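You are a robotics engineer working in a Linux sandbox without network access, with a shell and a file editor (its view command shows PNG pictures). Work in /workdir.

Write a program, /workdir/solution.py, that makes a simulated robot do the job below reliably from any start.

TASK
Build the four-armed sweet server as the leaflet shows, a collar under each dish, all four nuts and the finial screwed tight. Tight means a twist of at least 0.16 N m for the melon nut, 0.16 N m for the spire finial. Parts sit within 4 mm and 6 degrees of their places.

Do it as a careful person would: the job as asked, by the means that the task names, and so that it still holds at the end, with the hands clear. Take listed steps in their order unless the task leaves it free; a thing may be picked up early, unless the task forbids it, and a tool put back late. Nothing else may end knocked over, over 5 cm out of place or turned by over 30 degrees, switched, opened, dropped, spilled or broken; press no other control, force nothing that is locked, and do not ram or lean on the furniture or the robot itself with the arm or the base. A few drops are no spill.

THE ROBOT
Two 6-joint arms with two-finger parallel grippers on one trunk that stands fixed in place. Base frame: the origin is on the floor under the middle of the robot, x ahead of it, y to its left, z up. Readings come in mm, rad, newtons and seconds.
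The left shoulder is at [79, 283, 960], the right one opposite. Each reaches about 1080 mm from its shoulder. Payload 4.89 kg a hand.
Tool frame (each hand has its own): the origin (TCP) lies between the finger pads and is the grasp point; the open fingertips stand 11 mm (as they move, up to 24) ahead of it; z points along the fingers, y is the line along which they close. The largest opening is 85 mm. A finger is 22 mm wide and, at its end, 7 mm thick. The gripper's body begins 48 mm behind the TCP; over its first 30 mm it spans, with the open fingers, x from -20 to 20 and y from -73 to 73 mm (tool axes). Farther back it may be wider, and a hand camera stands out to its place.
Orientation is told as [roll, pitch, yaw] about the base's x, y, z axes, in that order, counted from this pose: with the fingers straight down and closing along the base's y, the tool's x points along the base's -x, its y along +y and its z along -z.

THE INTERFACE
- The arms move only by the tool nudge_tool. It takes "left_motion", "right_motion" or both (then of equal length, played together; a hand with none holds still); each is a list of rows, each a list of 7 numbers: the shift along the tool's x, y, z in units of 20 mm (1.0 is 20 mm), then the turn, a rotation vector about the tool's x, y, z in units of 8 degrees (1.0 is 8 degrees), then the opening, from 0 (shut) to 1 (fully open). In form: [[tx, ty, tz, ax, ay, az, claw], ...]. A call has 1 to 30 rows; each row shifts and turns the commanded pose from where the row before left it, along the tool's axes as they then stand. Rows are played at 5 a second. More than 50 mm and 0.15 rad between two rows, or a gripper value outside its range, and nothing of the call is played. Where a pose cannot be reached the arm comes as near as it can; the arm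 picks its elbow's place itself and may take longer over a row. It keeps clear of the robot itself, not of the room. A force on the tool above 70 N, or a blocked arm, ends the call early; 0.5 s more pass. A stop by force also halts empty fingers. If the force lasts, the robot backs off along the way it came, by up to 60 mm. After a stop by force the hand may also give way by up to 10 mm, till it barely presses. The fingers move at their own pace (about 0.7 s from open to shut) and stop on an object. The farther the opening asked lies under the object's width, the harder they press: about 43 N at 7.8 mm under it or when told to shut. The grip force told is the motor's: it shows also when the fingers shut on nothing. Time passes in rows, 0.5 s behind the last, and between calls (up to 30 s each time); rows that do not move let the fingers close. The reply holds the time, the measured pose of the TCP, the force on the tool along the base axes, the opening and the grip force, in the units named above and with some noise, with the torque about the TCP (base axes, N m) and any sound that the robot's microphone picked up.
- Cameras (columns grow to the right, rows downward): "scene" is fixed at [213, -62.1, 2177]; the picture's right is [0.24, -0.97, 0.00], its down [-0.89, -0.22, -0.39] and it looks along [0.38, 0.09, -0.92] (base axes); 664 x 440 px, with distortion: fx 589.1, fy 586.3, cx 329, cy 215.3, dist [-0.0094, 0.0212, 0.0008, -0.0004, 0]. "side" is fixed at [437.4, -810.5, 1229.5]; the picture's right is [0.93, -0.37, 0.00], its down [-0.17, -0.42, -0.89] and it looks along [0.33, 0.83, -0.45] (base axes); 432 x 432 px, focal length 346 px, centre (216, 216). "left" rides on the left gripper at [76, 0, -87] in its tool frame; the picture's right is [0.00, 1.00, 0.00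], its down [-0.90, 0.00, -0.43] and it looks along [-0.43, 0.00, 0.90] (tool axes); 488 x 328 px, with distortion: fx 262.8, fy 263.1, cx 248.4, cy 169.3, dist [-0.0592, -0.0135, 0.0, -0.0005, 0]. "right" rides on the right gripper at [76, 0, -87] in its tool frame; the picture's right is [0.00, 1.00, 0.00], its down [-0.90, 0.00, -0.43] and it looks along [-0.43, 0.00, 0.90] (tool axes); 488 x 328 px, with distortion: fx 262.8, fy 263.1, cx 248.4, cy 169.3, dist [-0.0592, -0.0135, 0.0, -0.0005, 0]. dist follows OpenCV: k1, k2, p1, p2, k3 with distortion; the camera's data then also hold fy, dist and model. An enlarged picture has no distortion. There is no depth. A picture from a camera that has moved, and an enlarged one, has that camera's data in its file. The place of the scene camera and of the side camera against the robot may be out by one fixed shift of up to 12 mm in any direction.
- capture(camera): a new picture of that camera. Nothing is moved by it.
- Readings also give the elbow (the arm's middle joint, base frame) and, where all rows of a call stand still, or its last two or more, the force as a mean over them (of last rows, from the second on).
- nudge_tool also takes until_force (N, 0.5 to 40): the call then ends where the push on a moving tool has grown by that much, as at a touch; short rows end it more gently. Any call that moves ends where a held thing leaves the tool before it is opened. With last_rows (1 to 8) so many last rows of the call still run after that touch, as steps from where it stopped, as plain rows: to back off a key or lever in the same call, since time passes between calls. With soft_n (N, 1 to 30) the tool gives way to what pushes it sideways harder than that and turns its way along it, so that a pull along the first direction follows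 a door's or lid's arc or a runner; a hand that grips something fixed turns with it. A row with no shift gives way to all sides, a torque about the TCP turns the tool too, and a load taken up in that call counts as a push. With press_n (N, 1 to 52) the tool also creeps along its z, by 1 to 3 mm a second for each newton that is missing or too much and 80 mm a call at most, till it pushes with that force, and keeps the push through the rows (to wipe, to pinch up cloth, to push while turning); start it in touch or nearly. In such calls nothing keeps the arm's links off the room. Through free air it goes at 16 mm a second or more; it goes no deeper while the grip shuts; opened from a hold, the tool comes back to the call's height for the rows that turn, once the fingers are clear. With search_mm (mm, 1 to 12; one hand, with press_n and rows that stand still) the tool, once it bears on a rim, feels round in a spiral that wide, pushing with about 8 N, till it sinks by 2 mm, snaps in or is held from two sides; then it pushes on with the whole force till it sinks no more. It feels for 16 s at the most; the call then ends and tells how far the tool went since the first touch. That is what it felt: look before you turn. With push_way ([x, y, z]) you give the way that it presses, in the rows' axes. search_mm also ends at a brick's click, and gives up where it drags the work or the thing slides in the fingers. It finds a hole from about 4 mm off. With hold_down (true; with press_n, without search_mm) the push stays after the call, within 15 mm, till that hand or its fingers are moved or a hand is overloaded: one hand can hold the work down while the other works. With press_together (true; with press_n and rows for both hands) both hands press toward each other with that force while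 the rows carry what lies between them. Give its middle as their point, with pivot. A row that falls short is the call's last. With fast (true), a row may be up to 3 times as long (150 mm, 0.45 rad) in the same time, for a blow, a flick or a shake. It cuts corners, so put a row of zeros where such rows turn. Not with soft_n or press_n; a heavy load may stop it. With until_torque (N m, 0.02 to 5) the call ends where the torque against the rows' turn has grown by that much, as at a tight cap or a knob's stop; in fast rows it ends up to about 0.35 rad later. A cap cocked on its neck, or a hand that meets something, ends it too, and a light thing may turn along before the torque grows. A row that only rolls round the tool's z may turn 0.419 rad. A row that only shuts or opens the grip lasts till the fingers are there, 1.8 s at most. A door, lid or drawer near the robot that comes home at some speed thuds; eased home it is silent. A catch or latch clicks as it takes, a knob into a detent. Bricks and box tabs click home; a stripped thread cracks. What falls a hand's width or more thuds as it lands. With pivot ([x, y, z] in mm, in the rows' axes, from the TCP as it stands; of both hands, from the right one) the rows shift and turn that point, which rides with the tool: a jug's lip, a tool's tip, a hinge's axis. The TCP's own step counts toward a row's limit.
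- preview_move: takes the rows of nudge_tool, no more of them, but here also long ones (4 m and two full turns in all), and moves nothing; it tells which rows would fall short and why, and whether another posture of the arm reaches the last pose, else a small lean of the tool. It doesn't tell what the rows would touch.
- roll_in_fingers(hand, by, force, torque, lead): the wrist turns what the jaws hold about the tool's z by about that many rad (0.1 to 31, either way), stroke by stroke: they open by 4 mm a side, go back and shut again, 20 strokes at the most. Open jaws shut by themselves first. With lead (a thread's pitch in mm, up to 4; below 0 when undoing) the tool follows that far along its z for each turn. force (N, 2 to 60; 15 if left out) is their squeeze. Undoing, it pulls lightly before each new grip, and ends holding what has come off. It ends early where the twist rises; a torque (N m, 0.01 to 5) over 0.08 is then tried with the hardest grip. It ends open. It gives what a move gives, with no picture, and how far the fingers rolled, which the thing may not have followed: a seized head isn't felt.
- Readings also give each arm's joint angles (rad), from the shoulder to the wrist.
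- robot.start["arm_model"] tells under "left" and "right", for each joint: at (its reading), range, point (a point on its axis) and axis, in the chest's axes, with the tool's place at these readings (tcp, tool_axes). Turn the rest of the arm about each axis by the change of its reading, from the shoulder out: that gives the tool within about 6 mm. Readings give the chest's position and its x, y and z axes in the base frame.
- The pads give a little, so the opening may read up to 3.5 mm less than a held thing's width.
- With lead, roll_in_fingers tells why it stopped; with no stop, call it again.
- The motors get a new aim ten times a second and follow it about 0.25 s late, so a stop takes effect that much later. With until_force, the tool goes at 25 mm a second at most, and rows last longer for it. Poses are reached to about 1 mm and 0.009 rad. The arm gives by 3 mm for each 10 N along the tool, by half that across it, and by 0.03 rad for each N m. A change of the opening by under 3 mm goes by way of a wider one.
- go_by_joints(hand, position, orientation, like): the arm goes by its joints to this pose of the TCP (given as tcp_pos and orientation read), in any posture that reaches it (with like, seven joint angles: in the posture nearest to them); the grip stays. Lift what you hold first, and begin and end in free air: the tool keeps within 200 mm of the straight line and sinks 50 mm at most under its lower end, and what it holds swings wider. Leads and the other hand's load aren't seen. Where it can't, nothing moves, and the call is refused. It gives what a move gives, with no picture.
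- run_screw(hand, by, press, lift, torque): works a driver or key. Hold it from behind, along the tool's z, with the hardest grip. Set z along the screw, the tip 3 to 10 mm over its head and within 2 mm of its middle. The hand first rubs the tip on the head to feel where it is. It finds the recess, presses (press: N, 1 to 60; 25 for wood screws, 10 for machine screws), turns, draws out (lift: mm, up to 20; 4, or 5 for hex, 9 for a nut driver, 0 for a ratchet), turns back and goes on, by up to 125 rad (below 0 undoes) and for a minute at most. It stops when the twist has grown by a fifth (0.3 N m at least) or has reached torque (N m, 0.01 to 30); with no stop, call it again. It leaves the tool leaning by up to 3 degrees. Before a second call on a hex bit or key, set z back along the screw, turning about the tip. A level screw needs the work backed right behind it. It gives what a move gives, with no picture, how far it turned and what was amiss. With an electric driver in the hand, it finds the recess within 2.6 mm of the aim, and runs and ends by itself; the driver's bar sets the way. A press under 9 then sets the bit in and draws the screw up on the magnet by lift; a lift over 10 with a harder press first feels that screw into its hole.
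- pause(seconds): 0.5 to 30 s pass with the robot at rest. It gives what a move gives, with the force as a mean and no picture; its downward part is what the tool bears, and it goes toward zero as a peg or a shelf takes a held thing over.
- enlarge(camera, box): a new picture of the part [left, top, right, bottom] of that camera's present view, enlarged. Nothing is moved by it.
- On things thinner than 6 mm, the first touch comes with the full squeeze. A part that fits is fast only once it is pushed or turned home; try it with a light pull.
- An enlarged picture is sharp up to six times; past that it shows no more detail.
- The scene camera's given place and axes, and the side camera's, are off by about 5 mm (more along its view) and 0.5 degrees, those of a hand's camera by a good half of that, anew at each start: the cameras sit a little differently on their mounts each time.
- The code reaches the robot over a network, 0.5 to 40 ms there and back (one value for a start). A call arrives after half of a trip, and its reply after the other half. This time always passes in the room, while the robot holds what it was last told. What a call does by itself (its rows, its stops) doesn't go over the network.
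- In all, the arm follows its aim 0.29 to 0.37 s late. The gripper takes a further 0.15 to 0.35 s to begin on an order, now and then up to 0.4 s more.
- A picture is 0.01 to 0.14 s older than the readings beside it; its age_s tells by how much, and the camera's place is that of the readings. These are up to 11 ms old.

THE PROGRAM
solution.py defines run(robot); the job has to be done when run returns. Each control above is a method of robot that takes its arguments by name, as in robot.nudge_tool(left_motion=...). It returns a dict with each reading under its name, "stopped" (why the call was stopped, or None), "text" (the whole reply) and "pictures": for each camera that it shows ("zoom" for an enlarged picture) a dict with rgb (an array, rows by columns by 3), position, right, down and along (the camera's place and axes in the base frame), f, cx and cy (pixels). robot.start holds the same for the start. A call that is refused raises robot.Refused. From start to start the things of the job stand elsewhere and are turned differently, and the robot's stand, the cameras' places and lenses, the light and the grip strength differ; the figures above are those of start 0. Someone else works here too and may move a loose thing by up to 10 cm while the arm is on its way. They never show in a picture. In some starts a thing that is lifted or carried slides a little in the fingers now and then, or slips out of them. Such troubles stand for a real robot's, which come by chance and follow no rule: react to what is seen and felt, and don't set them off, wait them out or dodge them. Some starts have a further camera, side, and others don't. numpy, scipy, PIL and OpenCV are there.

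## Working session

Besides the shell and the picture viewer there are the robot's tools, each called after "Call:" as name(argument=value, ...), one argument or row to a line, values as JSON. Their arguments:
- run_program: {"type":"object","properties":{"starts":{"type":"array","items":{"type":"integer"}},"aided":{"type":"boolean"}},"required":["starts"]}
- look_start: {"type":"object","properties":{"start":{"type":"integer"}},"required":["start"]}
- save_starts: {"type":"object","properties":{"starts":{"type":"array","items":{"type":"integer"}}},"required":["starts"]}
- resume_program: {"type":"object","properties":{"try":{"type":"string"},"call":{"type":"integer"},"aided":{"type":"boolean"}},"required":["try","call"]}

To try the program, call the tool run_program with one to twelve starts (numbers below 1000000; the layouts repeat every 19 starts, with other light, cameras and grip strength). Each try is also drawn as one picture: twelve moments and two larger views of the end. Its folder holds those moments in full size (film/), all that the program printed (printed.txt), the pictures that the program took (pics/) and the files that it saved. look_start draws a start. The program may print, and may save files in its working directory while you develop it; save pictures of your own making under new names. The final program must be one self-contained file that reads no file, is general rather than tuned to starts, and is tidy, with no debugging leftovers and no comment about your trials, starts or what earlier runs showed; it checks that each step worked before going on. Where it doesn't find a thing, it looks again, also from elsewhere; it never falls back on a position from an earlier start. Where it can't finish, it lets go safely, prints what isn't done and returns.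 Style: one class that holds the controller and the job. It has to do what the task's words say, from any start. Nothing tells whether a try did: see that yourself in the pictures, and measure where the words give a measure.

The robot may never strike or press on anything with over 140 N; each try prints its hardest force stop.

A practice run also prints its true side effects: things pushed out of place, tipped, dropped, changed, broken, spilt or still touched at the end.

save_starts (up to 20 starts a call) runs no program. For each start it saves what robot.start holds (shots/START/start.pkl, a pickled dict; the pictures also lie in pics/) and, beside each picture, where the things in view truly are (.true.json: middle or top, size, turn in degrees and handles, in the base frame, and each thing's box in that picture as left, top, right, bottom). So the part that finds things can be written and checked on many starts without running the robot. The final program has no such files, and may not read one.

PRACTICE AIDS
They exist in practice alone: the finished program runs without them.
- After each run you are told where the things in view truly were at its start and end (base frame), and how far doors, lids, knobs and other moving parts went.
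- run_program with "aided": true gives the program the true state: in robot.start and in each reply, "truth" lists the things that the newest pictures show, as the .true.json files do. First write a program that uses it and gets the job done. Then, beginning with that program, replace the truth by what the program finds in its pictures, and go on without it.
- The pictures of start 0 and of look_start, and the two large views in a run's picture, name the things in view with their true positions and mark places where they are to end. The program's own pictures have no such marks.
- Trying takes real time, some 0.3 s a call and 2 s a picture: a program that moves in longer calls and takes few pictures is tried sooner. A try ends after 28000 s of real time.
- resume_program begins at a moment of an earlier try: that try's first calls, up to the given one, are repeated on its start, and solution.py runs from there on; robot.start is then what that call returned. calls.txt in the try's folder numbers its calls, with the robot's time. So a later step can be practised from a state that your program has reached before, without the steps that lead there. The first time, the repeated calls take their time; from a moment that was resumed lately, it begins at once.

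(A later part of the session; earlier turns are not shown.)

```bash
cd /workdir && wc -l src/*.py dev.py && cat src/e_builder.py
```

```text
  251 src/a_geometry.py
  200 src/b_vision.py
  119 src/c_survey.py
  172 src/d_arms.py
  727 src/e_builder.py
   58 dev.py
 1527 total


# ---------------------------------------------------------------- the controller and the job

NOMINAL_TABLE = 740.0
OPENING = 9.0       # how much wider than a part the fingers open
HOVER = 60.0        # how far a hand stands back from its grip to look
LIFT = 28.0         # how far a part is lifted straight up before it is carried
GOOD_FIT = 0.35     # the share of a part's edges that has to be seen
SETBACKS = 7        # in a row, before the job is given up
TWIST = 0.24        # N m, with a margin over the 0.16 that counts as tight


class Builder:
    """A step that goes wrong raises RuntimeError; the job then looks over the table and carries on."""

    def __init__(self, robot):
        self.robot, self.readings = robot, dict(robot.start)
        self.lenses = {name: view_of(robot.start["pictures"][name]) for name in ("scene", *SIDES)}
        self.camera_shifts = {hand: (self.pose(hand) @ CAMERA_MOUNT - self.lenses[hand].pose)[:3, 3] for hand in SIDES}
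        self.camera_errors = {hand: np.eye(4) for hand in SIDES}
        self.claws = {hand: 1.0 for hand in SIDES}
        self.table, self.front, self.leaflet = NOMINAL_TABLE, None, np.zeros((0, 3))
        self.loose, self.racks, self.landmarks = [], [], []
        self.stacks, self.tips = {}, {}
        self.site, self.held, self.calibrated = None, None, set()

    # ------------------------------------------------ moving

    def call(self, control, **arguments):
        reply = getattr(self.robot, control)(**arguments)
        self.readings.update(reply)
        return reply

    def pose(self, hand):
        turn = Rotation.from_euler("xyz", self.readings[hand + "_orientation"]).as_matrix()
        return frame(self.readings[hand + "_tcp_pos"], turn)

    def force(self, hand):
        return np.array(self.readings[hand + "_ft_force"])

    def gap(self, hand):
        return self.readings[hand + "_finger_gap"]

    def slide(self, hand, poses, stride=48.0, **options):
        """Moves along straight lines through the poses. Gives the reason if it was stopped."""
        rows, last = [], self.pose(hand)
        for pose in poses:
            count = int(max(norm((pose - last)[:3, 3]) / stride, norm(turn_of(inv(last) @ pose)) / 0.148)) + 1
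            marks = [between(last, pose, k / count) for k in range(count + 1)]
            for step in (inv(a) @ b for a, b in zip(marks, marks[1:])):
                rows.append(np.r_[step[:3, 3] * TOOL_AXES / 20, turn_of(step) * TOOL_AXES / (8 * DEG),
                                  self.claws[hand]].tolist())
            last = pose
        for first in range(0, len(rows), 30):
            stopped = self.call("nudge_tool", **{hand + "_motion": rows[first:first + 30]}, **options)["stopped"]
            if stopped:
                return stopped
        return None

    def go(self, hand, pose):
        """A short move to a pose. It lands more truly than rows do."""
        stopped = self.call("go_by_joints", hand=hand, position=pose[:3, 3].tolist(),
                            orientation=Rotation.from_matrix(pose[:3, :3]).as_euler("xyz").tolist(),
                            like=list(self.readings[hand + "_joint angles"]))["stopped"]
        if stopped:
            raise RuntimeError(f"the {hand} arm was stopped: {stopped}")

    def gaps(self, hand, pose, points):
        """The room round each piece of a hand, and round what it holds, at a pose."""
        gaps = room(hand, pose, hand_boxes(max(self.gap(hand), self.claws[hand] * FULL_GAP)), points, self.table)
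        if self.holds(hand):
            gaps = np.r_[gaps, load_room(self.held.part.kind, pose @ self.held.grip, points, self.table)]
        return gaps

    def travel(self, hand, goal):
        """Takes a hand, and what it holds, over everything else to a pose."""
        points = self.obstacles()
        path = route(hand, self.pose(hand), goal, lambda pose: self.gaps(hand, pose, points), self.table)
        if path is None:
            raise RuntimeError(f"no clear way for the {hand} hand")
        stopped = self.slide(hand, path)
        if stopped or norm(self.force(hand)) > 7:
            raise RuntimeError(f"the {hand} arm was stopped: {stopped or 'it touches something'}")
        self.go(hand, goal)

    def set_fingers(self, hand, gap):
        self.claws[hand] = min(gap / FULL_GAP, 1.0)
        self.call("nudge_tool", **{hand + "_motion": [[0, 0, 0, 0, 0, 0, self.claws[hand]]]})

    def park(self, hand):
        rest = frame((400, 520 * SIDES[hand], self.table + 280))
        if norm((self.pose(hand) - rest)[:3, 3]) > 20:
            self.travel(hand, rest)

    def make_way_for(self, hand):
        self.park("left" if hand == "right" else "right")

    # ------------------------------------------------ what is where

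    def holds(self, hand):
        return self.held is not None and self.held.hand == hand

    def things(self, but=()):
        """All that stands on the table or is mounted, without what is held."""
        but = [*but, self.held and self.held.part]
        things = self.loose + self.racks + [part for stack in self.stacks.values() for part in stack]
        return [thing for thing in things if not any(thing is other for other in but)]

    def obstacles(self, but=(), also=()):
        return np.vstack([self.leaflet] + [points_of(thing) for thing in self.things(but) + list(also)])

    def scene_error(self, place):
        """How far the scene camera is out at a place, going by things that a hand camera saw too."""
        if not self.landmarks:
            return np.zeros(3)
        places, errors = np.array(self.landmarks).swapaxes(0, 1)
        return np.average(errors, 0, 1 / (norm(places[:, :2] - place[:2], axis=1) + 30) ** 3)

    def update(self, part, pose):
        """Takes a hand camera's word for a part's pose, and corrects the scene camera's by it."""
        if part.sighting is not None:
            self.landmarks.append((part.sighting[:3, 3], (pose - part.sighting)[:3, 3] * (1, 1, 0)))
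        part.pose, part.sighting = pose, None
        for thing in self.loose + self.racks:
            if thing.sighting is not None:
                thing.pose = shifted(thing.sighting, self.scene_error(thing.sighting[:3, 3]))
                thing.pose[2, 3] += self.table - thing.table

    def scene_views(self):
        """The scene camera's whole picture, then enlarged tiles of it where the table is."""
        lens = self.lenses["scene"]
        size = np.array(lens.rgb.shape[1::-1])
        pixels = project(lens, block(range(520, 1200, 20), range(-820, 780, 20), [self.table]))
        tiles = np.unique(pixels[in_picture(lens, pixels, 0)] // (size // 4), axis=0).astype(int)
        boxes = [np.r_[0, 0, size]] + [np.r_[tile, tile + 1] * np.tile(size // 4, 2) for tile in tiles]
        return [view_of(self.robot.enlarge(camera="scene", box=box.tolist())["pictures"]["zoom"]) for box in boxes]

    def survey(self):
        """Finds the loose parts, the rack and the leaflet from above."""
        top = overhead(self.scene_views(), self.table)
        self.front = front_edge(top, self.table)
        xs = on_plane(top, np.c_[np.zeros(len(top.rgb)), np.arange(len(top.rgb))], self.table)[:, :1]
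        free = (xs > self.front - 25) & (top.hidden == 0)
        corners, taken = leaflet_outline(top, free), np.zeros_like(top.hidden)
        if corners is not None:
            paint(taken, corners)
            foot = along_loop(on_plane(top, corners, self.table), corners, 8)[0]
            self.leaflet = np.vstack([foot + self.scene_error(foot.mean(0)) + Z * z for z in range(0, 330, 10)])
        wanted = dict(COUNTS)
        for part in (part for stack in self.stacks.values() for part in stack):
            wanted[part.kind] -= 1
            taken |= shadow(top, SHAPES[part.kind].pieces, shifted(part.pose, -self.scene_error(part.pose[:3, 3])))
        found = find_things(top, self.table, free & (cv2.dilate(taken, np.ones((7, 7))) == 0), wanted)
        for thing in found:
            thing.sighting, thing.table = thing.pose, self.table
            thing.pose = shifted(thing.pose, self.scene_error(thing.pose[:3, 3]))
        self.loose = [thing for thing in found if thing.kind != "rack"]
        self.racks = [thing for thing in found if thing.kind == "rack"]

    # ------------------------------------------------ looking with a hand camera

    def hide(self, view, hand, pose, focus, but=()):
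        """Marks what covers the view of a point: the fingers, what they hold and things in front."""
        pieces = [carried(pose, block(*box.T)) for box in hand_boxes(self.gap(hand))[:8]]
        if self.holds(hand) and not any(self.held.part is part for part in but):
            pieces += [carried(pose @ self.held.grip, piece) for piece in SHAPES[self.held.part.kind].pieces]
        eye = view.pose[:3, 3]
        for thing in self.things(but):
            if norm(thing.pose[:2, 3] - focus[:2]) < 250:
                own = [carried(thing.pose, piece[::1 + len(piece) // 40]) for piece in SHAPES[thing.kind].pieces]
                pieces += [piece for piece in own if piece[:, 2].max() > focus[2]
                           and 40 < norm(piece.mean(0) - eye) < norm(focus - eye) + 15]
        view.hidden = cv2.dilate(shadow(view, pieces, np.eye(4)), np.ones((5, 5)))

    def sight(self, hand, stand, points, but):
        """The share of the points that a hand's camera would see from a pose."""
        view = changed(self.lenses[hand], pose=stand @ CAMERA_MOUNT)
        self.hide(view, hand, stand, points.mean(0), but)
        return shown(view, points, 20)

    def snap(self, hand, points, margin, but=(), focus=None):
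        """An enlarged view of these points."""
        lens = changed(self.lenses[hand], pose=self.pose(hand) @ CAMERA_MOUNT)
        size, pixels = np.array(lens.rgb.shape[1::-1]), project(lens, points)
        half = (np.ptp(pixels, axis=0) / 2 + margin * scale_at(lens, points.mean(0))) / size
        half = np.clip(half.max(), 1 / 12, 1 / 2) * size
        middle = np.clip((pixels.min(0) + pixels.max(0)) / 2, half, size - half)
        box = np.round(np.r_[middle - half, middle + half]).astype(int).tolist()
        view = view_of(self.robot.enlarge(camera=hand, box=box)["pictures"]["zoom"])
        view.hand = shifted(view.pose, self.camera_shifts[hand]) @ inv(CAMERA_MOUNT)
        view.pose = view.hand @ CAMERA_MOUNT @ self.camera_errors[hand]
        self.hide(view, hand, view.hand, points.mean(0) if focus is None else focus, but)
        return view

    def calibrate(self, hand):
        """Finds how a hand's camera sits, and the table's height, from many views of one small part."""
        easy = np.array([700, 330 * SIDES[hand]])
        part = min((p for p in self.loose if p.kind in ("collar", "column", "nut") and p.pose[2, 2] > 0.9),
                   key=lambda p: norm(p.pose[:2, 3] - easy) + 250 * (p.kind != "collar"))
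        body, top = SHAPES[part.kind], Z * SHAPES[part.kind].skin[:, 2].max()
        self.make_way_for(hand)
        views, pixels, shifts, pose, lost = [], [], [], part.pose, 0
        for yaw, lean, offset in [(0, 0, (0, 0, 150)), (0, 0, (0, 0, 55)), (0, 25, (55, 0, 70)), (0, -25, (20, 50, 70)),
                                  (95, 20, (20, -50, 70)), (95, -20, (60, 0, 60)), (150, 0, (0, 0, 70)),
                                  (-95, 20, (20, 50, 70)), (-95, -20, (0, 0, 120)), (-150, 0, (50, -40, 60))]:
            stand = frame(carried(pose, top)) @ spun(yaw * DEG) @ frame(turn=Y * lean * DEG) @ frame(offset)
            if awkwardness(hand, [stand], FULL_GAP, self.obstacles(), self.table) < 3:
                self.travel(hand, stand)
                search = 6 if views else 28
                view = self.snap(hand, carried(pose, body.skin), search + 3, [part])
                seen, share = fit([view], body, pose, (5, 5, 1, 0, 0, 0), search, about=top)
                if share > GOOD_FIT:
                    pose = shifted(seen, Z * (pose - seen)[2, 3])
                    views.append(view)
                    shifts.append((self.pose(hand) - view.hand)[:3, 3])
                    pixels.append(project(view, carried(seen, top)))
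                elif (lost := lost + 1) > 1:
                    break
        if len(views) < 6:
            raise RuntimeError(f"the {hand} camera lost sight of a {part.kind}")

        def misses(x):
            offsets = [(project(changed(v, pose=v.pose @ frame(x[:3], x[3:6])), x[6:]) - p) / scale_at(v, x[6:])
                       for v, p in zip(views, pixels)]
            return np.r_[np.ravel(offsets) / 0.2, x[:6] / (3, 3, 3, 0.006, 0.006, 0.006)]

        x = least_squares(misses, np.r_[np.zeros(6), carried(pose, top)], loss="soft_l1", x_scale="jac").x
        self.camera_errors[hand] = self.camera_errors[hand] @ frame(x[:3], x[3:6])
        self.camera_shifts[hand] = self.camera_shifts[hand] + np.mean(shifts, 0)
        foot = x[6:] + np.mean(shifts, 0) - top
        self.table = foot[2]
        self.update(part, frame(foot))
        self.calibrated.add(hand)

    def locate(self, hand, part):
        """Looks at a loose part from nearby and updates its pose."""
        view = self.snap(hand, points_of(part), 14, [part])
        kinds = THREADED if part.kind in THREADED and part.sighting is not None else [part.kind]
        upright = part.pose[2, 2] > 0.9
        spread = (4, 4, 0.3, 0, 0, 0) if upright else (4, 4, 1, 0.05, 0.05, 0.1)
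        spread = {"arm": (4, 4, 1.5, 0.03, 0.03, 0.1), "base": (4, 4, 0.3, 0, 0, 0.2)}.get(part.kind, spread)
        variants = [part.pose @ spun(a * 10 * DEG) for a in range(9)] if part.kind == "base" else ()
        about = SHAPES[part.kind].skin.mean(0)
        fits = {kind: fit([view], SHAPES[kind], part.pose, spread, 12, variants, about) for kind in kinds}
        kind = max(kinds, key=lambda kind: fits[kind][1])
        pose, share = fits[kind]
        if share < GOOD_FIT or shown(view, carried(pose, SHAPES[kind].skin)) < 0.5:
            raise RuntimeError(f"the {part.kind} isn't where it was")
        self.update(part, pose)
        for other in [other for other in self.loose if other.kind == kind and other.sighting is not None][:1]:
            other.kind = part.kind
        part.kind = kind

    def look_at(self, part, hands=SIDES):
        """Brings a hand's camera to where it has a free view of a loose part, and locates that."""
        points, obstacles, options = points_of(part), self.obstacles(), []
        top = frame(np.r_[middle_of(part)[:2], points[:, 2].max()])
        for hand, turn, lean, height in product(hands, ROUND[::2], (0, 22, -22, 44, -44), (HOVER, 2.5 * HOVER)):
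            stand = top @ turn @ frame(turn=Y * lean * DEG) @ frame(Z * height)
            cost = awkwardness(hand, [stand], FULL_GAP, obstacles, self.table) + abs(lean) / 20 + height / HOVER
< truncated lines 270-429 >
...    """A few goals on the table for a part that rests that way, clear of all things and of the
        server to be, the best first."""
        ys = self.obstacles()[:, 1]
        spots = block(np.arange(self.front + 30, 930, 12), np.arange(ys.min() + 30, ys.max() - 30, 12), [self.table])
        reach = self.reach_over(spots + Z * 110)
        spots, reach = spots[reach.any(0)], reach[:, reach.any(0)]
        foot = carried(rest, SHAPES[part.kind].skin)
        foot = foot[np.unique(np.round(foot[:, :2] / 8), axis=0, return_index=True)[1]]
        things = distance_from(self.obstacles([part]))
        server = distance_from(np.vstack([points_of(p) for p in self.server_to_be(len(STEPS))]))
        gaps = np.array([np.minimum.reduce([things(feet), server(feet) - 25, feet[..., 0] - self.front]).min(1)
                         for feet in (spots[:, None] + carried(turn, foot) for turn in ROUND)]).T
        costs = norm(spots - middle_of(part), axis=1) / 200 + 3 * np.exp(-gaps.mean(1) / 15) + ~reach.all(0) / 2
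        costs[gaps.max(1) < 14] = np.inf
        goals = []
        while costs.min() < np.inf and len(goals) < 20:
            best = costs.argmin()
            poses = [frame(spots[best]) @ turn @ rest for turn, gap in zip(ROUND, gaps[best]) if gap >= 14]
            goals.append(Record(poses=poses, rise=LIFT, lean=55 * DEG, post=None))
            costs[norm(spots - spots[best], axis=1) < 50] = np.inf
        return goals

    def detour(self, part, spots, onward):
        """A plan that sets a part down at a spot from which it can go on to an onward goal, or None."""
        for spot in spots:
            if not self.plan(part, [spot]):
                continue
            if part.kind != "arm" and spot.poses[0][2, 2] > 0.9:
                poses = spot.poses * bool(not onward or self.plan(part, onward, start=spot.poses[0]))
            else:
                poses = [pose for pose in spot.poses[::2] if not onward or self.plan(part, onward, start=pose)]
            plan = self.plan(part, [changed(spot, poses=poses)])
            if plan:
                return plan
        return None

    # ------------------------------------------------ handling

    def go_gently(self, hand, pose, limit=8):
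        stopped = self.slide(hand, [pose], until_force=limit)
        if stopped:
            raise RuntimeError(f"the {hand} hand met something: {stopped}")

    def check_grip(self):
        if not -3.6 < self.gap(self.held.hand) - self.held.width < 3:
            raise RuntimeError(f"the {self.held.part.kind} isn't between the fingers")

    def take(self, plan):
        """Looks at a part, grips it as planned and lifts it. False if the look calls for a new plan."""
        hand, part, kind, gap = plan.hand, plan.part, plan.part.kind, plan.width + OPENING
        self.make_way_for(hand)
        self.claws[hand] = gap / FULL_GAP
        hover = part.pose @ plan.hold @ frame(Z * HOVER)
        blind = self.sight(hand, hover, points_of(part), [part]) < 0.75
        if blind:
            self.look_at(part, [hand])
        else:
            self.travel(hand, hover)
            self.locate(hand, part)
        grasp = part.pose @ plan.hold
        hover = grasp @ frame(Z * HOVER)
        if part.kind != kind or awkwardness(hand, track(hover, grasp), gap, self.obstacles([part]), self.table) == np.inf:
            return False
        if blind or apart(hover, self.pose(hand)) > 3:
            self.travel(hand, hover)
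        self.go_gently(hand, grasp @ frame(Z * 6))
        self.go(hand, grasp)
        self.set_fingers(hand, 0)
        self.held = Record(hand=hand, part=part, width=plan.width, grip=inv(self.pose(hand)) @ part.pose, way_out=None)
        self.check_grip()
        self.held.way_out = grasp[2, 3] + LIFT
        self.go_gently(hand, shifted(grasp, Z * LIFT), 35)
        return True

    def aligned(self, target):
        """The hand pose that puts the held part at a pose. A round part keeps its turn in the hand."""
        if self.held.part.kind != "arm":
            held = self.pose(self.held.hand) @ self.held.grip
            target = frame(target[:3, 3], turned(held, swing(held[:3, 2], target[:3, 2]))[:3, :3])
        return target @ inv(self.held.grip)

    def settle(self, hand, pose):
        """Moves till the held part's origin is truly where this hand pose puts it."""
        aim = pose
        for _ in range(4):
            self.go(hand, aim)
            miss = (pose - self.pose(hand))[:3] @ self.held.grip[:, 3]
            if norm(miss[:2]) < 0.3:
                break
            aim = shifted(aim, 0.7 * miss)
        return aim

    def touch_down(self, hand, depth, force=3.0):
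        """Lowers the held part till it bears on something. Gives its pose then."""
        self.slide(hand, [shifted(self.pose(hand), -Z * depth)], stride=1.0, until_force=force)
        return self.pose(hand) @ self.held.grip

    def let_go(self):
        hand, part = self.held.hand, self.held.part
        part.pose = self.pose(hand) @ self.held.grip
        self.set_fingers(hand, self.held.width + OPENING * (2 if part.kind == "base" else 1))
        self.held = None
        self.slide(hand, [self.pose(hand) @ frame(Z * HOVER)])

    def set_down(self, target, height):
        """Stands the held part on the table, feeling for that from a height."""
        hand, part = self.held.hand, self.held.part
        pose = self.aligned(target)
        self.go_gently(hand, shifted(pose, Z * (height + 3)))
        self.go(hand, shifted(pose, Z * height))
        self.touch_down(hand, height + 5)
        self.let_go()
        part.pose[2, 3] = target[2, 3]

    def shift(self, plan):
        """Takes a part to another place on the table."""
        if self.take(plan):
            self.travel(plan.hand, shifted(plan.target @ plan.hold, Z * LIFT))
            self.measure_grip()
            self.set_down(plan.target, 2)
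            self.locate(plan.hand, plan.part)

    def put_away(self):
        """Stands the held part at any free spot."""
        hand, part, hold = self.held.hand, self.held.part, inv(self.held.grip)
        points = self.obstacles()
        for rest in (rests(part.kind)[0], resting(part.kind, part.pose[:3, :3])):
            for target in (pose for spot in self.free_spots(part, rest) for pose in spot.poses):
                poses = [target @ hold, shifted(target @ hold, Z * LIFT), target @ hold @ frame(Z * HOVER)]
                if awkwardness(hand, poses, self.held.width + OPENING, points, self.table) < 8:
                    self.travel(hand, poses[1])
                    return self.set_down(target, 15)
        raise RuntimeError(f"no spot to put the {part.kind} down")

    def back_off(self):
        """After a setback: puts down what is still held and takes the hands out of the way."""
        if self.held:
            hand, way_out = self.held.hand, self.held.way_out
            if way_out is None or self.gap(hand) < 1.5:
                self.let_go()
            else:
                self.slide(hand, [shifted(self.pose(hand), Z * max(way_out - self.pose(hand)[2, 3], 0))], stride=8.0)
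                self.put_away()
        for hand in sorted(SIDES, key=lambda hand: SIDES[hand] * self.pose(hand)[1, 3]):
            self.park(hand)

    def set_aside(self, part, goals=()):
        """Stands a part at a free spot from which it can go on to a goal. A lying part that can't be
        stood up where it is, is first laid where it can. False if there is no way."""
        if not self.plan(part, []):
            return False
        spots = self.free_spots(part, rests(part.kind)[0])
        plan = self.detour(part, spots, goals)
        if not plan and part.pose[2, 2] < 0.9:
            plan = self.detour(part, spots, []) or self.detour(
                part, self.free_spots(part, resting(part.kind, part.pose[:3, :3])), spots[:2])
        if plan:
            self.shift(plan)
        return bool(plan)

    def thread_on(self, hand, pose, depth):
        """Feels the held part onto its pin or into its socket, which is that deep. True if it went."""
        for offset in [np.zeros(3)] + [1.2 * level(a * 60 * DEG) for a in range(6)]:
            aim = self.settle(hand, shifted(pose, offset + Z * (depth + 2)))
            free = self.force(hand)
            for sunk in (3, 5, 7):
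                self.go(hand, shifted(aim, -Z * sunk))
                if (self.force(hand) - free)[2] > 3:
                    break
            else:
                return True
        self.go(hand, shifted(pose, Z * (depth + 12)))
        return False

    def line_up(self, plan):
        """Measures the post and the held part. Gives the hand's pose for the part's seat, and how
        far above that the part first meets the post."""
        hand, post = plan.hand, plan.goal.post
        self.measure_post(hand, post, shifted(plan.target @ plan.hold, Z * (plan.goal.rise + 12)))
        self.measure_grip()
        plan.goal = self.goal_on(plan.part.kind, post)
        plan.target = min(plan.goal.poses, key=lambda pose: norm(turn_of(pose @ inv(plan.target))))
        self.travel(hand, shifted(self.aligned(plan.target), Z * plan.goal.rise))
        self.held.way_out = self.pose(hand)[2, 3]
        return self.aligned(plan.target), plan.goal.rise - 12

    def insert(self, plan):
        """Puts the held part on its post, down to its seat."""
        hand, part = plan.hand, plan.part
        for _ in range(3):
            pose, depth = self.line_up(plan)
            if self.thread_on(hand, pose, depth):
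                left = (self.pose(hand) - pose)[2, 3]
                if left > 8:
                    self.slide(hand, [shifted(self.pose(hand), -Z * (left - 5))], stride=3.0, until_force=6)
                end = self.touch_down(hand, 9, 4)
                if part.kind == "arm":
                    self.measure_grip()
                    end = self.pose(hand) @ self.held.grip
                if abs(end[2, 3] - plan.target[2, 3]) < 2.5:
                    self.let_go()
                    return
                self.slide(hand, [shifted(pose, Z * (depth + 12))], stride=5.0)
        raise RuntimeError(f"the {part.kind} won't go onto its post")

    def record(self, plan):
        part, post = plan.part, plan.goal.post
        self.loose = [other for other in self.loose if other is not part]
        part.pose = plan.target
        if post not in self.stacks:
            self.tips[post] = carried(part.pose, np.array([ARM_SPAN, 0, STUD_TOP]))
        self.stacks.setdefault(post, []).append(part)

    # ------------------------------------------------ the job

    def in_the_way(self, part, server):
        near = cKDTree(np.vstack([points_of(p) for p in server])).query(points_of(part))[0].min()
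        return near < 15 or (near < 330 and self.plan(part, [], server) is None)

    def clear_way(self, steps):
        """Sets aside one part that the server would hit or shut in after so many steps. False if none."""
        server = self.server_to_be(steps)
        return any(self.set_aside(part) for part in self.loose if part.kind != "base" and self.in_the_way(part, server))

    def slide_base(self, base):
        plan = self.plan_slide(base, self.site, [])
        if plan is None:
            self.set_aside(max((part for part in self.loose if part is not base),
                               key=lambda part: points_of(part)[:, 2].max() - apart(part.pose, self.site) / 20))
            return
        hand, self.claws[plan.hand] = plan.hand, 1.0
        self.make_way_for(hand)
        self.travel(hand, base.pose @ plan.hold @ frame(Z * HOVER))
        self.locate(hand, base)
        self.go_gently(hand, base.pose @ plan.hold)
        self.set_fingers(hand, 0)
        self.held = Record(hand=hand, part=base, width=HUB_WIDTH, grip=inv(self.pose(hand)) @ base.pose, way_out=None)
        self.check_grip()
        stopped = self.slide(hand, [shifted(self.site @ plan.hold, Z * 1.5)], stride=5.0, until_force=35)
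        self.let_go()
        base.pose = frame(np.r_[base.pose[:2, 3], self.table], Z * heading(base.pose[:3, 0]))
        self.locate(hand, base)
        if stopped:
            raise RuntimeError(f"the base didn't slide: {stopped}")

    def stand_base(self):
        """Brings the base to where both hands can work on the server."""
        base = next(part for part in self.loose if part.kind == "base")
        self.look_at(base)
        self.site = self.choose_site(base)
        while apart(base.pose, self.site) > 25 or not self.screw_reach(base.pose)[1].any(0).all():
            if not self.clear_way(0):
                self.slide_base(base)
        self.loose = [part for part in self.loose if part is not base]
        self.site, self.stacks[ROD], self.tips[ROD] = base.pose, [base], carried(base.pose, Z * ROD_TOP)

    def mount(self, kind, posts):
        goals = [self.goal_on(kind, post) for post in posts]
        parts = sorted((part for part in self.loose if part.kind == kind), key=lambda part: apart(part.pose, self.site))
        plan = next(filter(None, (self.plan(part, goals) for part in parts)), None)
        if plan is None:
            if not any(self.set_aside(part, goals) for part in parts):
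                raise RuntimeError(f"no {kind} can be brought to the server")
        elif self.take(plan):
            self.insert(plan)
            self.record(plan)
            return plan

    def missing(self, steps):
        """The posts that still lack the part of a step."""
        kind, posts = STEPS[steps - 1]
        return [post for post in posts if not any(part.kind == kind for part in self.stacks.get(post, []))]

    def build(self):
        self.survey()
        for hand in SIDES:
            if hand not in self.calibrated:
                self.calibrate(hand)
        if not self.stacks:
            self.stand_base()
        for step, (kind, _) in enumerate(STEPS, 1):
            while self.missing(step) and self.clear_way(step):
                pass
            while self.missing(step):
                self.mount(kind, self.missing(step))

    def run(self):
        setbacks, progress = 0, 0
        while setbacks < SETBACKS:
            try:
                self.back_off()
                self.build()
                break
            except (RuntimeError, self.robot.Refused) as trouble:
                print(f"Setback: {trouble}")
                mounted = sum(map(len, self.stacks.values()))
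                setbacks, progress = 1 if mounted > progress else setbacks + 1, max(mounted, progress)
        try:
            self.back_off()
        except (RuntimeError, self.robot.Refused) as trouble:
            print(f"The hands aren't clear: {trouble}")
        left = [f"{len(self.missing(step))} x {kind}" for step, (kind, _) in enumerate(STEPS, 1) if self.missing(step)]
        print("Not done, still to be mounted: " + ", ".join(left) if left else "The sweet server is built.")


def run(robot):
    Builder(robot).run()
```

```bash
cd /workdir && cat src/a_geometry.py src/d_arms.py
```

```text
"""Builds the four-armed sweet server.

Lengths are in mm and angles in rad. A pose is a 4 x 4 matrix. A part's frame has its origin
under the middle of its foot (for a scroll arm: of its peg), with z up.
"""
from itertools import islice, product
from types import SimpleNamespace as Record

import cv2
import numpy as np
from numpy.linalg import inv, norm
from scipy.optimize import least_squares
from scipy.spatial import cKDTree
from scipy.spatial.transform import Rotation

X, Y, Z = np.eye(3)
DEG = np.pi / 180


# ---------------------------------------------------------------- poses

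def unit(v):
    return v / norm(v, axis=-1, keepdims=True)


def frame(at=(0, 0, 0), turn=None):
    """A pose from a place and a rotation, the latter as a matrix or a rotation vector."""
    pose = np.eye(4)
    pose[:3, 3] = at
    if turn is not None:
        pose[:3, :3] = turn if np.ndim(turn) == 2 else cv2.Rodrigues(np.array(turn, float))[0]
    return pose


def carried(pose, points):
    return points @ pose[:3, :3].T + pose[:3, 3]


def shifted(pose, by):
    return frame(by) @ pose


def turn_of(matrix):
    return Rotation.from_matrix(matrix[:3, :3]).as_rotvec()


def tilt_of(pose):
    return np.arccos(np.clip(pose[2, 2], -1, 1))


def heading(v):
    return np.arctan2(v[1], v[0])


def level(angle):
    return np.array([np.cos(angle), np.sin(angle), 0.0])


def apart(a, b):
    """The level distance between two poses."""
    return norm(a[:2, 3] - b[:2, 3])


def spun(angle):
    return frame(turn=Z * angle)


def turned(pose, turn):
    """The pose turned about its own origin by a rotation vector in base axes."""
    return frame(pose[:3, 3], frame(turn=turn)[:3, :3] @ pose[:3, :3])


def swing(a, b):
    """The smallest rotation that takes one direction to another."""
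    across = np.cross(a, b)
    return unit(across + 1e-12) * np.arctan2(norm(across), a @ b)


def between(a, b, share):
    return shifted(turned(a, share * turn_of(b @ inv(a))), share * (b - a)[:3, 3])


def track(a, b):
    """Poses from one to another, 40 mm apart at the most."""
    return [between(a, b, share) for share in np.linspace(0, 1, int(norm((a - b)[:3, 3]) / 40) + 2)]


def distance_from(points, cell=2):
    """A function that tells how far places are from the nearest of the points, seen from above."""
    size = np.array([1400, 2400]) // cell

    def cells(places):
        return tuple(np.moveaxis(np.clip((places[..., :2] + (0, 1200)) / cell, 0, size - 1).astype(int), -1, 0))

    free = np.ones(size, np.uint8)
    free[cells(points)] = 0
    field = cell * cv2.distanceTransform(free, cv2.DIST_L2, 5)
    return lambda places: field[cells(places)]


# ---------------------------------------------------------------- the parts

def ring(radius, z, x=0.0, count=60):
    a = np.arange(count) * 2 * np.pi / count
    return np.c_[x + radius * np.cos(a), radius * np.sin(a), np.full(count, z)]


def lathe(profile, x=0.0):
    """Convex pieces of a turned body, from its (radius, height) profile."""
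    return [np.r_[ring(*low, x), ring(*high, x)] for low, high in zip(profile, profile[1:])]


def block(xs, ys, zs):
    return np.array(list(product(xs, ys, zs)), float)


def tube(path, radius):
    ball = np.vstack([ring(radius * np.cos(a), radius * np.sin(a), count=20)
                      for a in np.linspace(-1.5, 1.5, 11)])
    knots = [np.array([x, 0, z]) for x, z in path]
    return [np.r_[ball + a, ball + b] for a, b in zip(knots, knots[1:])]


def oblong(xs, ys, z):
    return block(xs, ys, [z])[[0, 2, 3, 1]]


def skin(pieces, pitch=4.0):
    """Points over convex pieces, for checks of room."""
    points = []
    for piece in pieces:
        if len(piece) == 8:
            points.append(block(*(np.linspace(low, high, int((high - low) / pitch) + 2)
                                  for low, high in zip(piece[0], piece[-1]))))
        else:
            low, high = np.split(piece, 2)
            points.append(np.vstack(np.linspace(low, high, int(norm(high - low, axis=1).max() / pitch) + 2)))
    points = np.vstack(points)
    return points[np.unique(np.round(points / pitch), axis=0, return_index=True)[1]]


def shape(pieces, creases=(), hollow=False):
    """Convex pieces give a body's outline; creases are closed edges seen from above."""
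    points = skin(pieces)
    return Record(pieces=pieces, creases=list(creases), hollow=hollow, skin=points, tree=cKDTree(points))


def pin(foot, tip, x=0.0):
    return lathe([(2.9, foot), (2.9, tip - 1.6), (2.1, tip)], x)


def dish(radius, floor):
    return shape(lathe([(floor, 0), (radius - 1.2, 17.5), (radius, 18.2), (radius, 19.5)]),
                 [ring(radius, 19.5), ring(radius - 2.2, 19.5), ring(BORE, DISH_FLOOR)], hollow=True)


BORE = 3.55
DISH_FLOOR = 2.5
COLLAR_HEIGHT = 9.6
COLUMN_HEIGHT = 74.3
HUB_TOP, BOSS_TOP, ROD_TOP = 65.4, 73.9, 170.4
SOCKET_RADIUS = 21.05
PEG_LENGTH, ARM_SPAN, CUP_TOP, STUD_TOP = 20.5, 92.95, 28.0, 49.0
RACK_TOP = 22.5
SOCKETS = [spun(k * np.pi / 2) @ frame((SOCKET_RADIUS, 0, HUB_TOP - PEG_LENGTH)) for k in range(4)]

SHAPES = {
    "base": shape(
        lathe([(67.2, 0), (67.2, 5.3), (58, 6), (57, 10), (17, 25), (12, 33), (12, 37), (30, 38.5),
               (33.9, 42), (33.9, HUB_TOP - 1), (33.2, HUB_TOP), (11.9, HUB_TOP), (11.9, BOSS_TOP)])
        + pin(BOSS_TOP, ROD_TOP),
        [ring(33.2, HUB_TOP), ring(11.7, BOSS_TOP)]
        + [carried(s, oblong((-5.8, 5.8), (-5.8, 5.8), PEG_LENGTH)) for s in SOCKETS]),
    "arm": shape(
        [block((-4.4, 4.4), (-4.4, 4.4), (0.5, PEG_LENGTH)),
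         block((-6.5, 14.4), (-6.1, 6.1), (PEG_LENGTH, 28.5))]
        + tube([(14, 26), (24, 31), (29, 31.6), (34, 30), (38, 26.7), (55, 6.6), (59, 3.3),
                (64, 2.4), (87, 2.4), (91.5, 4.4), (ARM_SPAN, 9), (ARM_SPAN, 17)], 4.63)
        + lathe([(5, 17), (11.46, 24.5), (11.46, CUP_TOP)], ARM_SPAN) + pin(CUP_TOP, STUD_TOP, ARM_SPAN),
        [ring(11.46, CUP_TOP, ARM_SPAN)]),
    "column": shape(
        lathe([(26, 0), (26, 2.3), (12, 5), (8.7, 13), (14.05, 25.6), (13.3, 36.9), (7.15, 61.3),
               (11.5, 69.9), (11.5, COLUMN_HEIGHT)]),
        [ring(11.5, COLUMN_HEIGHT), ring(3.4, COLUMN_HEIGHT)]),
    "collar": shape(
        lathe([(10.8, 0), (12.2, 1.8), (12.75, 7.1), (14.09, 9.07), (14.09, COLLAR_HEIGHT)]),
        [ring(14.09, COLLAR_HEIGHT), ring(BORE, COLLAR_HEIGHT)]),
    "small dish": dish(45.0, 32.0),
    "large dish": dish(60.0, 48.0),
    "nut": shape(lathe([(9, 0), (9, 2.5), (7, 4), (12.25, 10.4), (12.25, 19.4), (11, 21.4), (3.8, 26.7)])),
    "finial": shape(lathe([(10.65, 0), (10.65, 2.3), (7.2, 5.5), (12.7, 12.1), (12.7, 21.5), (5.5, 28.8),
                           (6.2, 33.5), (0.8, 47.4)])),
    "rack": shape([block((-16, 16), (-105, 105), (0, RACK_TOP)), block((-11.5, 11.5), (-126.5, 126.5), (0, 3))],
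                  [oblong((-5.4, 5.4), (y - 5.4, y + 5.4), RACK_TOP) for y in (-82, -27.4, 27.4, 82)]
                  + [oblong((-16, 16), (-105, 105), RACK_TOP)]),
}
COUNTS = {"base": 1, "large dish": 1, "small dish": 4, "rack": 1, "column": 1, "arm": 4, "collar": 5,
          "finial": 1, "nut": 4}
TILTS = {"arm": [(0, -1, 0), (84, 0, 0), (-84, 0, 0)]}


def resting(kind, turn):
    """A part turned that way, with its middle over the origin and its lowest point at z = 0."""
    points = carried(frame(turn=turn), np.vstack(SHAPES[kind].pieces))
    low, high = points.min(0), points.max(0)
    return frame((-(low + high)[0] / 2, -(low + high)[1] / 2, -low[2]), turn)


def rests(kind):
    """The ways in which a part may lie on the table."""
    poses = []
    for tilt in TILTS.get(kind, [(0, 0, 0)]):
        turns = 1 if tilt[0] % 180 == 0 and kind != "arm" else 36
        poses += [spun(k * 2 * np.pi / turns) @ resting(kind, np.radians(tilt)) for k in range(turns)]
    return poses


def points_of(thing):
    return carried(thing.pose, SHAPES[thing.kind].skin)


def middle_of(thing):
    points = points_of(thing)
    return (points.min(0) + points.max(0)) / 2


def corners_of(points, margin=0.0):
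    return block(*zip(points.min(0) - margin, points.max(0) + margin))


# What the next part on a pin rests on, in the frame of the part below it.
SEATS = {"base": Z * BOSS_TOP, "arm": np.array([ARM_SPAN, 0, CUP_TOP]), "column": Z * COLUMN_HEIGHT,
         "collar": Z * COLLAR_HEIGHT, "small dish": Z * DISH_FLOOR, "large dish": Z * DISH_FLOOR}
# The leaflet's steps after the base: which part goes on which posts. Posts 0 to 3 are the sockets
# with their arms' studs, post 4 is the rod.
ROD, STUDS = 4, [0, 1, 2, 3]
STEPS = [("arm", STUDS), ("column", [ROD]), ("collar", STUDS), ("small dish", STUDS), ("nut", STUDS),
         ("collar", [ROD]), ("large dish", [ROD]), ("finial", [ROD])]
THREADED = ("nut", "finial")


def design(base, steps):
    """The server on a base at this pose after so many steps, as parts with their posts."""
    parts, tops = [Record(kind="base", pose=base, post=ROD)], {}
    tops[ROD] = parts[0]
    for kind, posts in STEPS[:steps]:
        for post in posts:
            pose = tops[post].pose @ frame(SEATS[tops[post].kind]) if post in tops else base @ SOCKETS[post]
            tops[post] = Record(kind=kind, pose=pose, post=post)
            parts.append(tops[post])
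    return parts


# ---------------------------------------------------------------- the arms and hands
# A hand's frame is its tool frame turned so that z points back to the wrist and the camera sits at -x.

SIDES = {"left": 1, "right": -1}
TOOL_AXES = np.array([-1, 1, -1])
SHOULDER = np.array([60.0, -420.0, 960.0])
UPPER_ARM, FOREARM, WRIST_STEP, WRIST_SIDE, HAND_LENGTH = 425.0, 392.0, 100.0, 134.0, 242.0
FULL_GAP = 85.0
CAMERA_MOUNT = frame((-76.3, 0, 86.55), -Y * 25.47 * DEG) @ frame(turn=np.c_[Y, X, -Z])


def posture(hand, poses):
    """For poses of a hand: the reach that is left (below 0: none), the last joint's angle, and
    the centres of balls that make up the wrist and forearm. The left arm mirrors the right one."""
    mirror = np.array([1, -SIDES[hand], 1])
    at, across, along = poses[..., :3, 3] * mirror, -poses[..., :3, 0] * mirror, -poses[..., :3, 2] * mirror
    wrist = at - HAND_LENGTH * along - SHOULDER
    bearing = np.arctan2(wrist[..., 1], wrist[..., 0]) - np.arcsin(
        np.minimum(WRIST_SIDE / norm(wrist[..., :2], axis=-1), 1))
    outward = np.stack([np.cos(bearing), np.sin(bearing), 0 * bearing], -1)
    sideways = np.cross(Z, outward)
    step = unit(np.cross(along, sideways))
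    knuckle = wrist - WRIST_STEP * step
    end = knuckle - WRIST_SIDE * sideways
    span = norm(end, axis=-1)
    roll = np.arctan2(-(across * np.cross(along, step)).sum(-1), -(across * step).sum(-1))
    slack = np.minimum.reduce([UPPER_ARM + FOREARM - span, span - 220, (2.98 - abs(roll)) * 600,
                               (-along[..., 2] - 0.3) * 600])
    rise = np.sqrt(np.maximum(UPPER_ARM ** 2 - (span / 2 + 15) ** 2, 0))[..., None]
    elbow = end / 2 + rise * np.cross(unit(end), sideways)
    balls = [wrist, (wrist + knuckle) / 2, knuckle + 10 * sideways]
    balls += [knuckle + (end - knuckle) * t for t in (0.35, 0.7, 1.05)] + [end + (elbow - end) * t for t in (0.15, 0.3)]
    return Record(slack=slack, roll=roll, balls=(np.stack(balls, -2) + SHOULDER) * mirror)


def finger_reach(gap):
    """How far the fingertips stand ahead of the TCP."""
    return np.sqrt(57.5 ** 2 - (gap / 2 - 5.5) ** 2) - 33


def hand_boxes(gap):
    """Opposite corners of boxes round a hand: four at the fingers, four at their links, then the body."""
    y, z = gap / 2, -finger_reach(gap)
    halves = [((-11, y, z), (11, y + 7.5, z + 38)), ((-11, y + 6, z + 6), (11, y + 14, z + 40)),
              ((-19, y + 1, z + 37), (19, y + 28, z + 52)), ((-20, min(y + 1, 20), z + 48), (20, max(62, y + 33), 95))]
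    boxes = [np.multiply(half, (1, side, 1)) for half in halves for side in (1, -1)]
    boxes += [((-20, -30, 48), (20, 30, 80)), ((-38, -38, 78), (38, 38, 250)), ((-100, -18, 82), (54, 18, 118))]
    return np.sort(np.array(boxes, float), axis=1)


def room(hand, pose, boxes, points, table):
    """How far each box of the hand, and last the wrist, stays from the points and the table."""
    balls = posture(hand, pose).balls
    near = points[(abs(points[:, :2] - pose[:2, 3]) < 420).all(1)]
    local = carried(inv(pose), near)
    local = local[((local > boxes.min((0, 1)) - 25) & (local < boxes.max((0, 1)) + 25)).all(1)]
    outside = np.maximum(np.maximum(boxes[:, :1] - local, local - boxes[:, 1:]), 0)
    gaps = np.sqrt((outside ** 2).sum(2).min(1, initial=25 ** 2))
    lowest = pose[2, 3] + (boxes * pose[2, :3]).min(1).sum(1)
    high = near[near[:, 2] > balls[:, 2].min() - 75]
    wrist = min(norm(high - balls[:, None], axis=2).min(initial=75), balls[:, 2].min() - table) - 50
    return np.r_[np.minimum(gaps, lowest - table), wrist]


def awkwardness(hand, poses, gap, points, table):
    """A cost for taking the hand through these poses: infinite where it lacks reach or room."""
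    slack = posture(hand, np.array(poses)).slack.min()
    if slack < 8:
        return np.inf
    boxes, cost = hand_boxes(gap), max(50 - slack, 0) / 25
    for pose in poses:
        gaps = room(hand, pose, boxes, points, table)
        if gaps[:4].min() < 0.6 or gaps[4:].min() < 3:
            return np.inf
        cost += (np.exp(-gaps[:4] / 3).sum() + 4 * np.exp(-gaps[4:] / 6).sum()) / 2
    return cost


def sweep(hand, start, goal):
    """Poses along a straight line, with the last joint turning evenly within its range."""
    tip = swing(start[:3, 2], goal[:3, 2])
    first, last = posture(hand, np.array([start, goal])).roll
    way = (goal - start)[:3, 3]
    steps = int(max(norm(way) / 35, (norm(tip) + abs(last - first)) / 0.13)) + 1
    poses = []
    for share in np.arange(1, steps + 1) / steps:
        pose = shifted(turned(start, share * tip), share * way)
        missing = first + share * (last - first) - posture(hand, pose).roll
        poses.append(pose @ spun(SIDES[hand] * missing))
    return poses


def raised(hand, pose, height):
    """The pose lifted to a height, and drawn toward the shoulder as far as the reach demands."""
    pose = shifted(pose, Z * max(height - pose[2, 3], 0))
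    inward = unit((SHOULDER * (1, -SIDES[hand], 1) - pose[:3, 3]) * (1, 1, 0))
    options = np.array([shifted(pose, inward * d) for d in range(0, 200, 10)])
    return options[np.argmax(posture(hand, options).slack > 7)]


def load_room(kind, pose, points, table):
    """How far a carried part stays from the points and the table."""
    body, local = SHAPES[kind], carried(inv(pose), points)
    local = local[((local > body.tree.mins - 25) & (local < body.tree.maxes + 25)).all(1)]
    return min(body.tree.query(local)[0].min(initial=25), carried(pose, body.skin)[:, 2].min() - table)


def route(hand, start, goal, gaps, table):
    """The lowest clear way between two poses, or None. gaps tells the room that is left at a pose;
    it may be scant only near an end where it is so already."""
    ends = [(end[:3, 3], gaps(end) - 1.5) for end in (start, goal)]

    def clear(pose):
        needed = np.min([scant + 0.15 * norm(pose[:3, 3] - place) for place, scant in ends], 0)
        return posture(hand, pose).slack > 1 and (gaps(pose) > np.minimum(needed, 13)).all()

    for height in table + np.array([0, 50, 75, 100, 130, 170, 210, 250, 300, 360]):
        corners = [start, raised(hand, start, height), raised(hand, goal, height), goal]
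        path = [pose for a, b in zip(corners, corners[1:]) if not np.allclose(a, b) for pose in sweep(hand, a, b)]
        if all(clear(between(a, b, share)) for a, b in zip([start] + path, path) for share in (1, 1 / 3, 2 / 3)):
            return path
    return None


# ---------------------------------------------------------------- grips

def pinch(at, width, drop, axis=None):
    """A place to pinch a part: how wide it is there, and how far the fingertips may reach below."""
    return Record(at=np.array(at, float), width=width, drop=drop, axis=axis)


PINCHES = {
    "arm": [pinch((34, 0, 29.5), 9.3, 14, Y), pinch((ARM_SPAN, 0, 26.2), 22.9, 8, X),
            pinch((46.5, 0, 16.6), 9.3, 8, unit(np.array([20.1, 0, 17])))],
    "column": [pinch((0, 0, 72), 23.0, 12)],
    "collar": [pinch((0, 0, 9.3), 28.2, 7.6)],
    "nut": [pinch((0, 0, 15), 24.5, 9)],
    "finial": [pinch((0, 0, 17), 25.4, 10)],
}
WALLS = {"small dish": 38.0, "large dish": 53.0}
WALL_SLOPE = 27 * DEG
LEANS = np.array([0, 7, -7, 14, -14, 22, -22, 30, -30, 38, -38, 46, -46]) * DEG
ROUND = [spun(a) for a in np.arange(24) * 15 * DEG]
# The base is too heavy to lift. It is slid, held low by its hub with the hand leaning clear of the rod.
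HUB_WIDTH = 67.8
HUB_HOLDS = [turn @ frame(Z * 53, Y * 53 * DEG) @ frame(Z * 5) for turn in ROUND]


def grips(kind, pose, table):
    """Ways to hold a part. The hand poses of one grip differ by a turn about a round part's axis.
    Only a kind's first pinch is firm enough to put the part on its post."""
    if kind in WALLS:
        at_wall = frame((0, WALLS[kind], 8), -X * WALL_SLOPE) @ frame((0, 0, finger_reach(4)))
        for flip in (0, np.pi):
            yield Record(poses=[pose @ turn @ at_wall @ spun(flip) for turn in ROUND], width=4, cost=0, firm=True)
        return
    for lean, (rank, place) in product(LEANS, enumerate(PINCHES[kind])):
        at = carried(pose, place.at)
        if place.axis is None and abs(pose[2, 2]) > 0.9:
            groups = [[turn[:3, 1] for turn in ROUND]]
        else:
            axis = unit(np.cross(Z, pose[:3, 2])) if place.axis is None else pose[:3, :3] @ place.axis
            groups = [[axis], [-axis]] if abs(axis[2]) < 0.3 else []
        offset = 6 * np.clip(lean / (30 * DEG), -1, 1) * (place.drop <= 10)
        depth = (min(place.drop, at[2] - table - 1.5) - (11 - abs(offset)) * abs(np.sin(lean))) / np.cos(lean)
        hold = frame(turn=Y * lean) @ frame((-offset, 0, finger_reach(place.width) - depth))
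        for axes in groups:
            across = [unit(np.cross(y, Z)) for y in axes]
            yield Record(poses=[frame(at, np.c_[x, y, np.cross(x, y)]) @ hold for x, y in zip(across, axes)],
                         width=place.width, cost=3 * abs(lean) + 4 * rank, firm=rank == 0)
```

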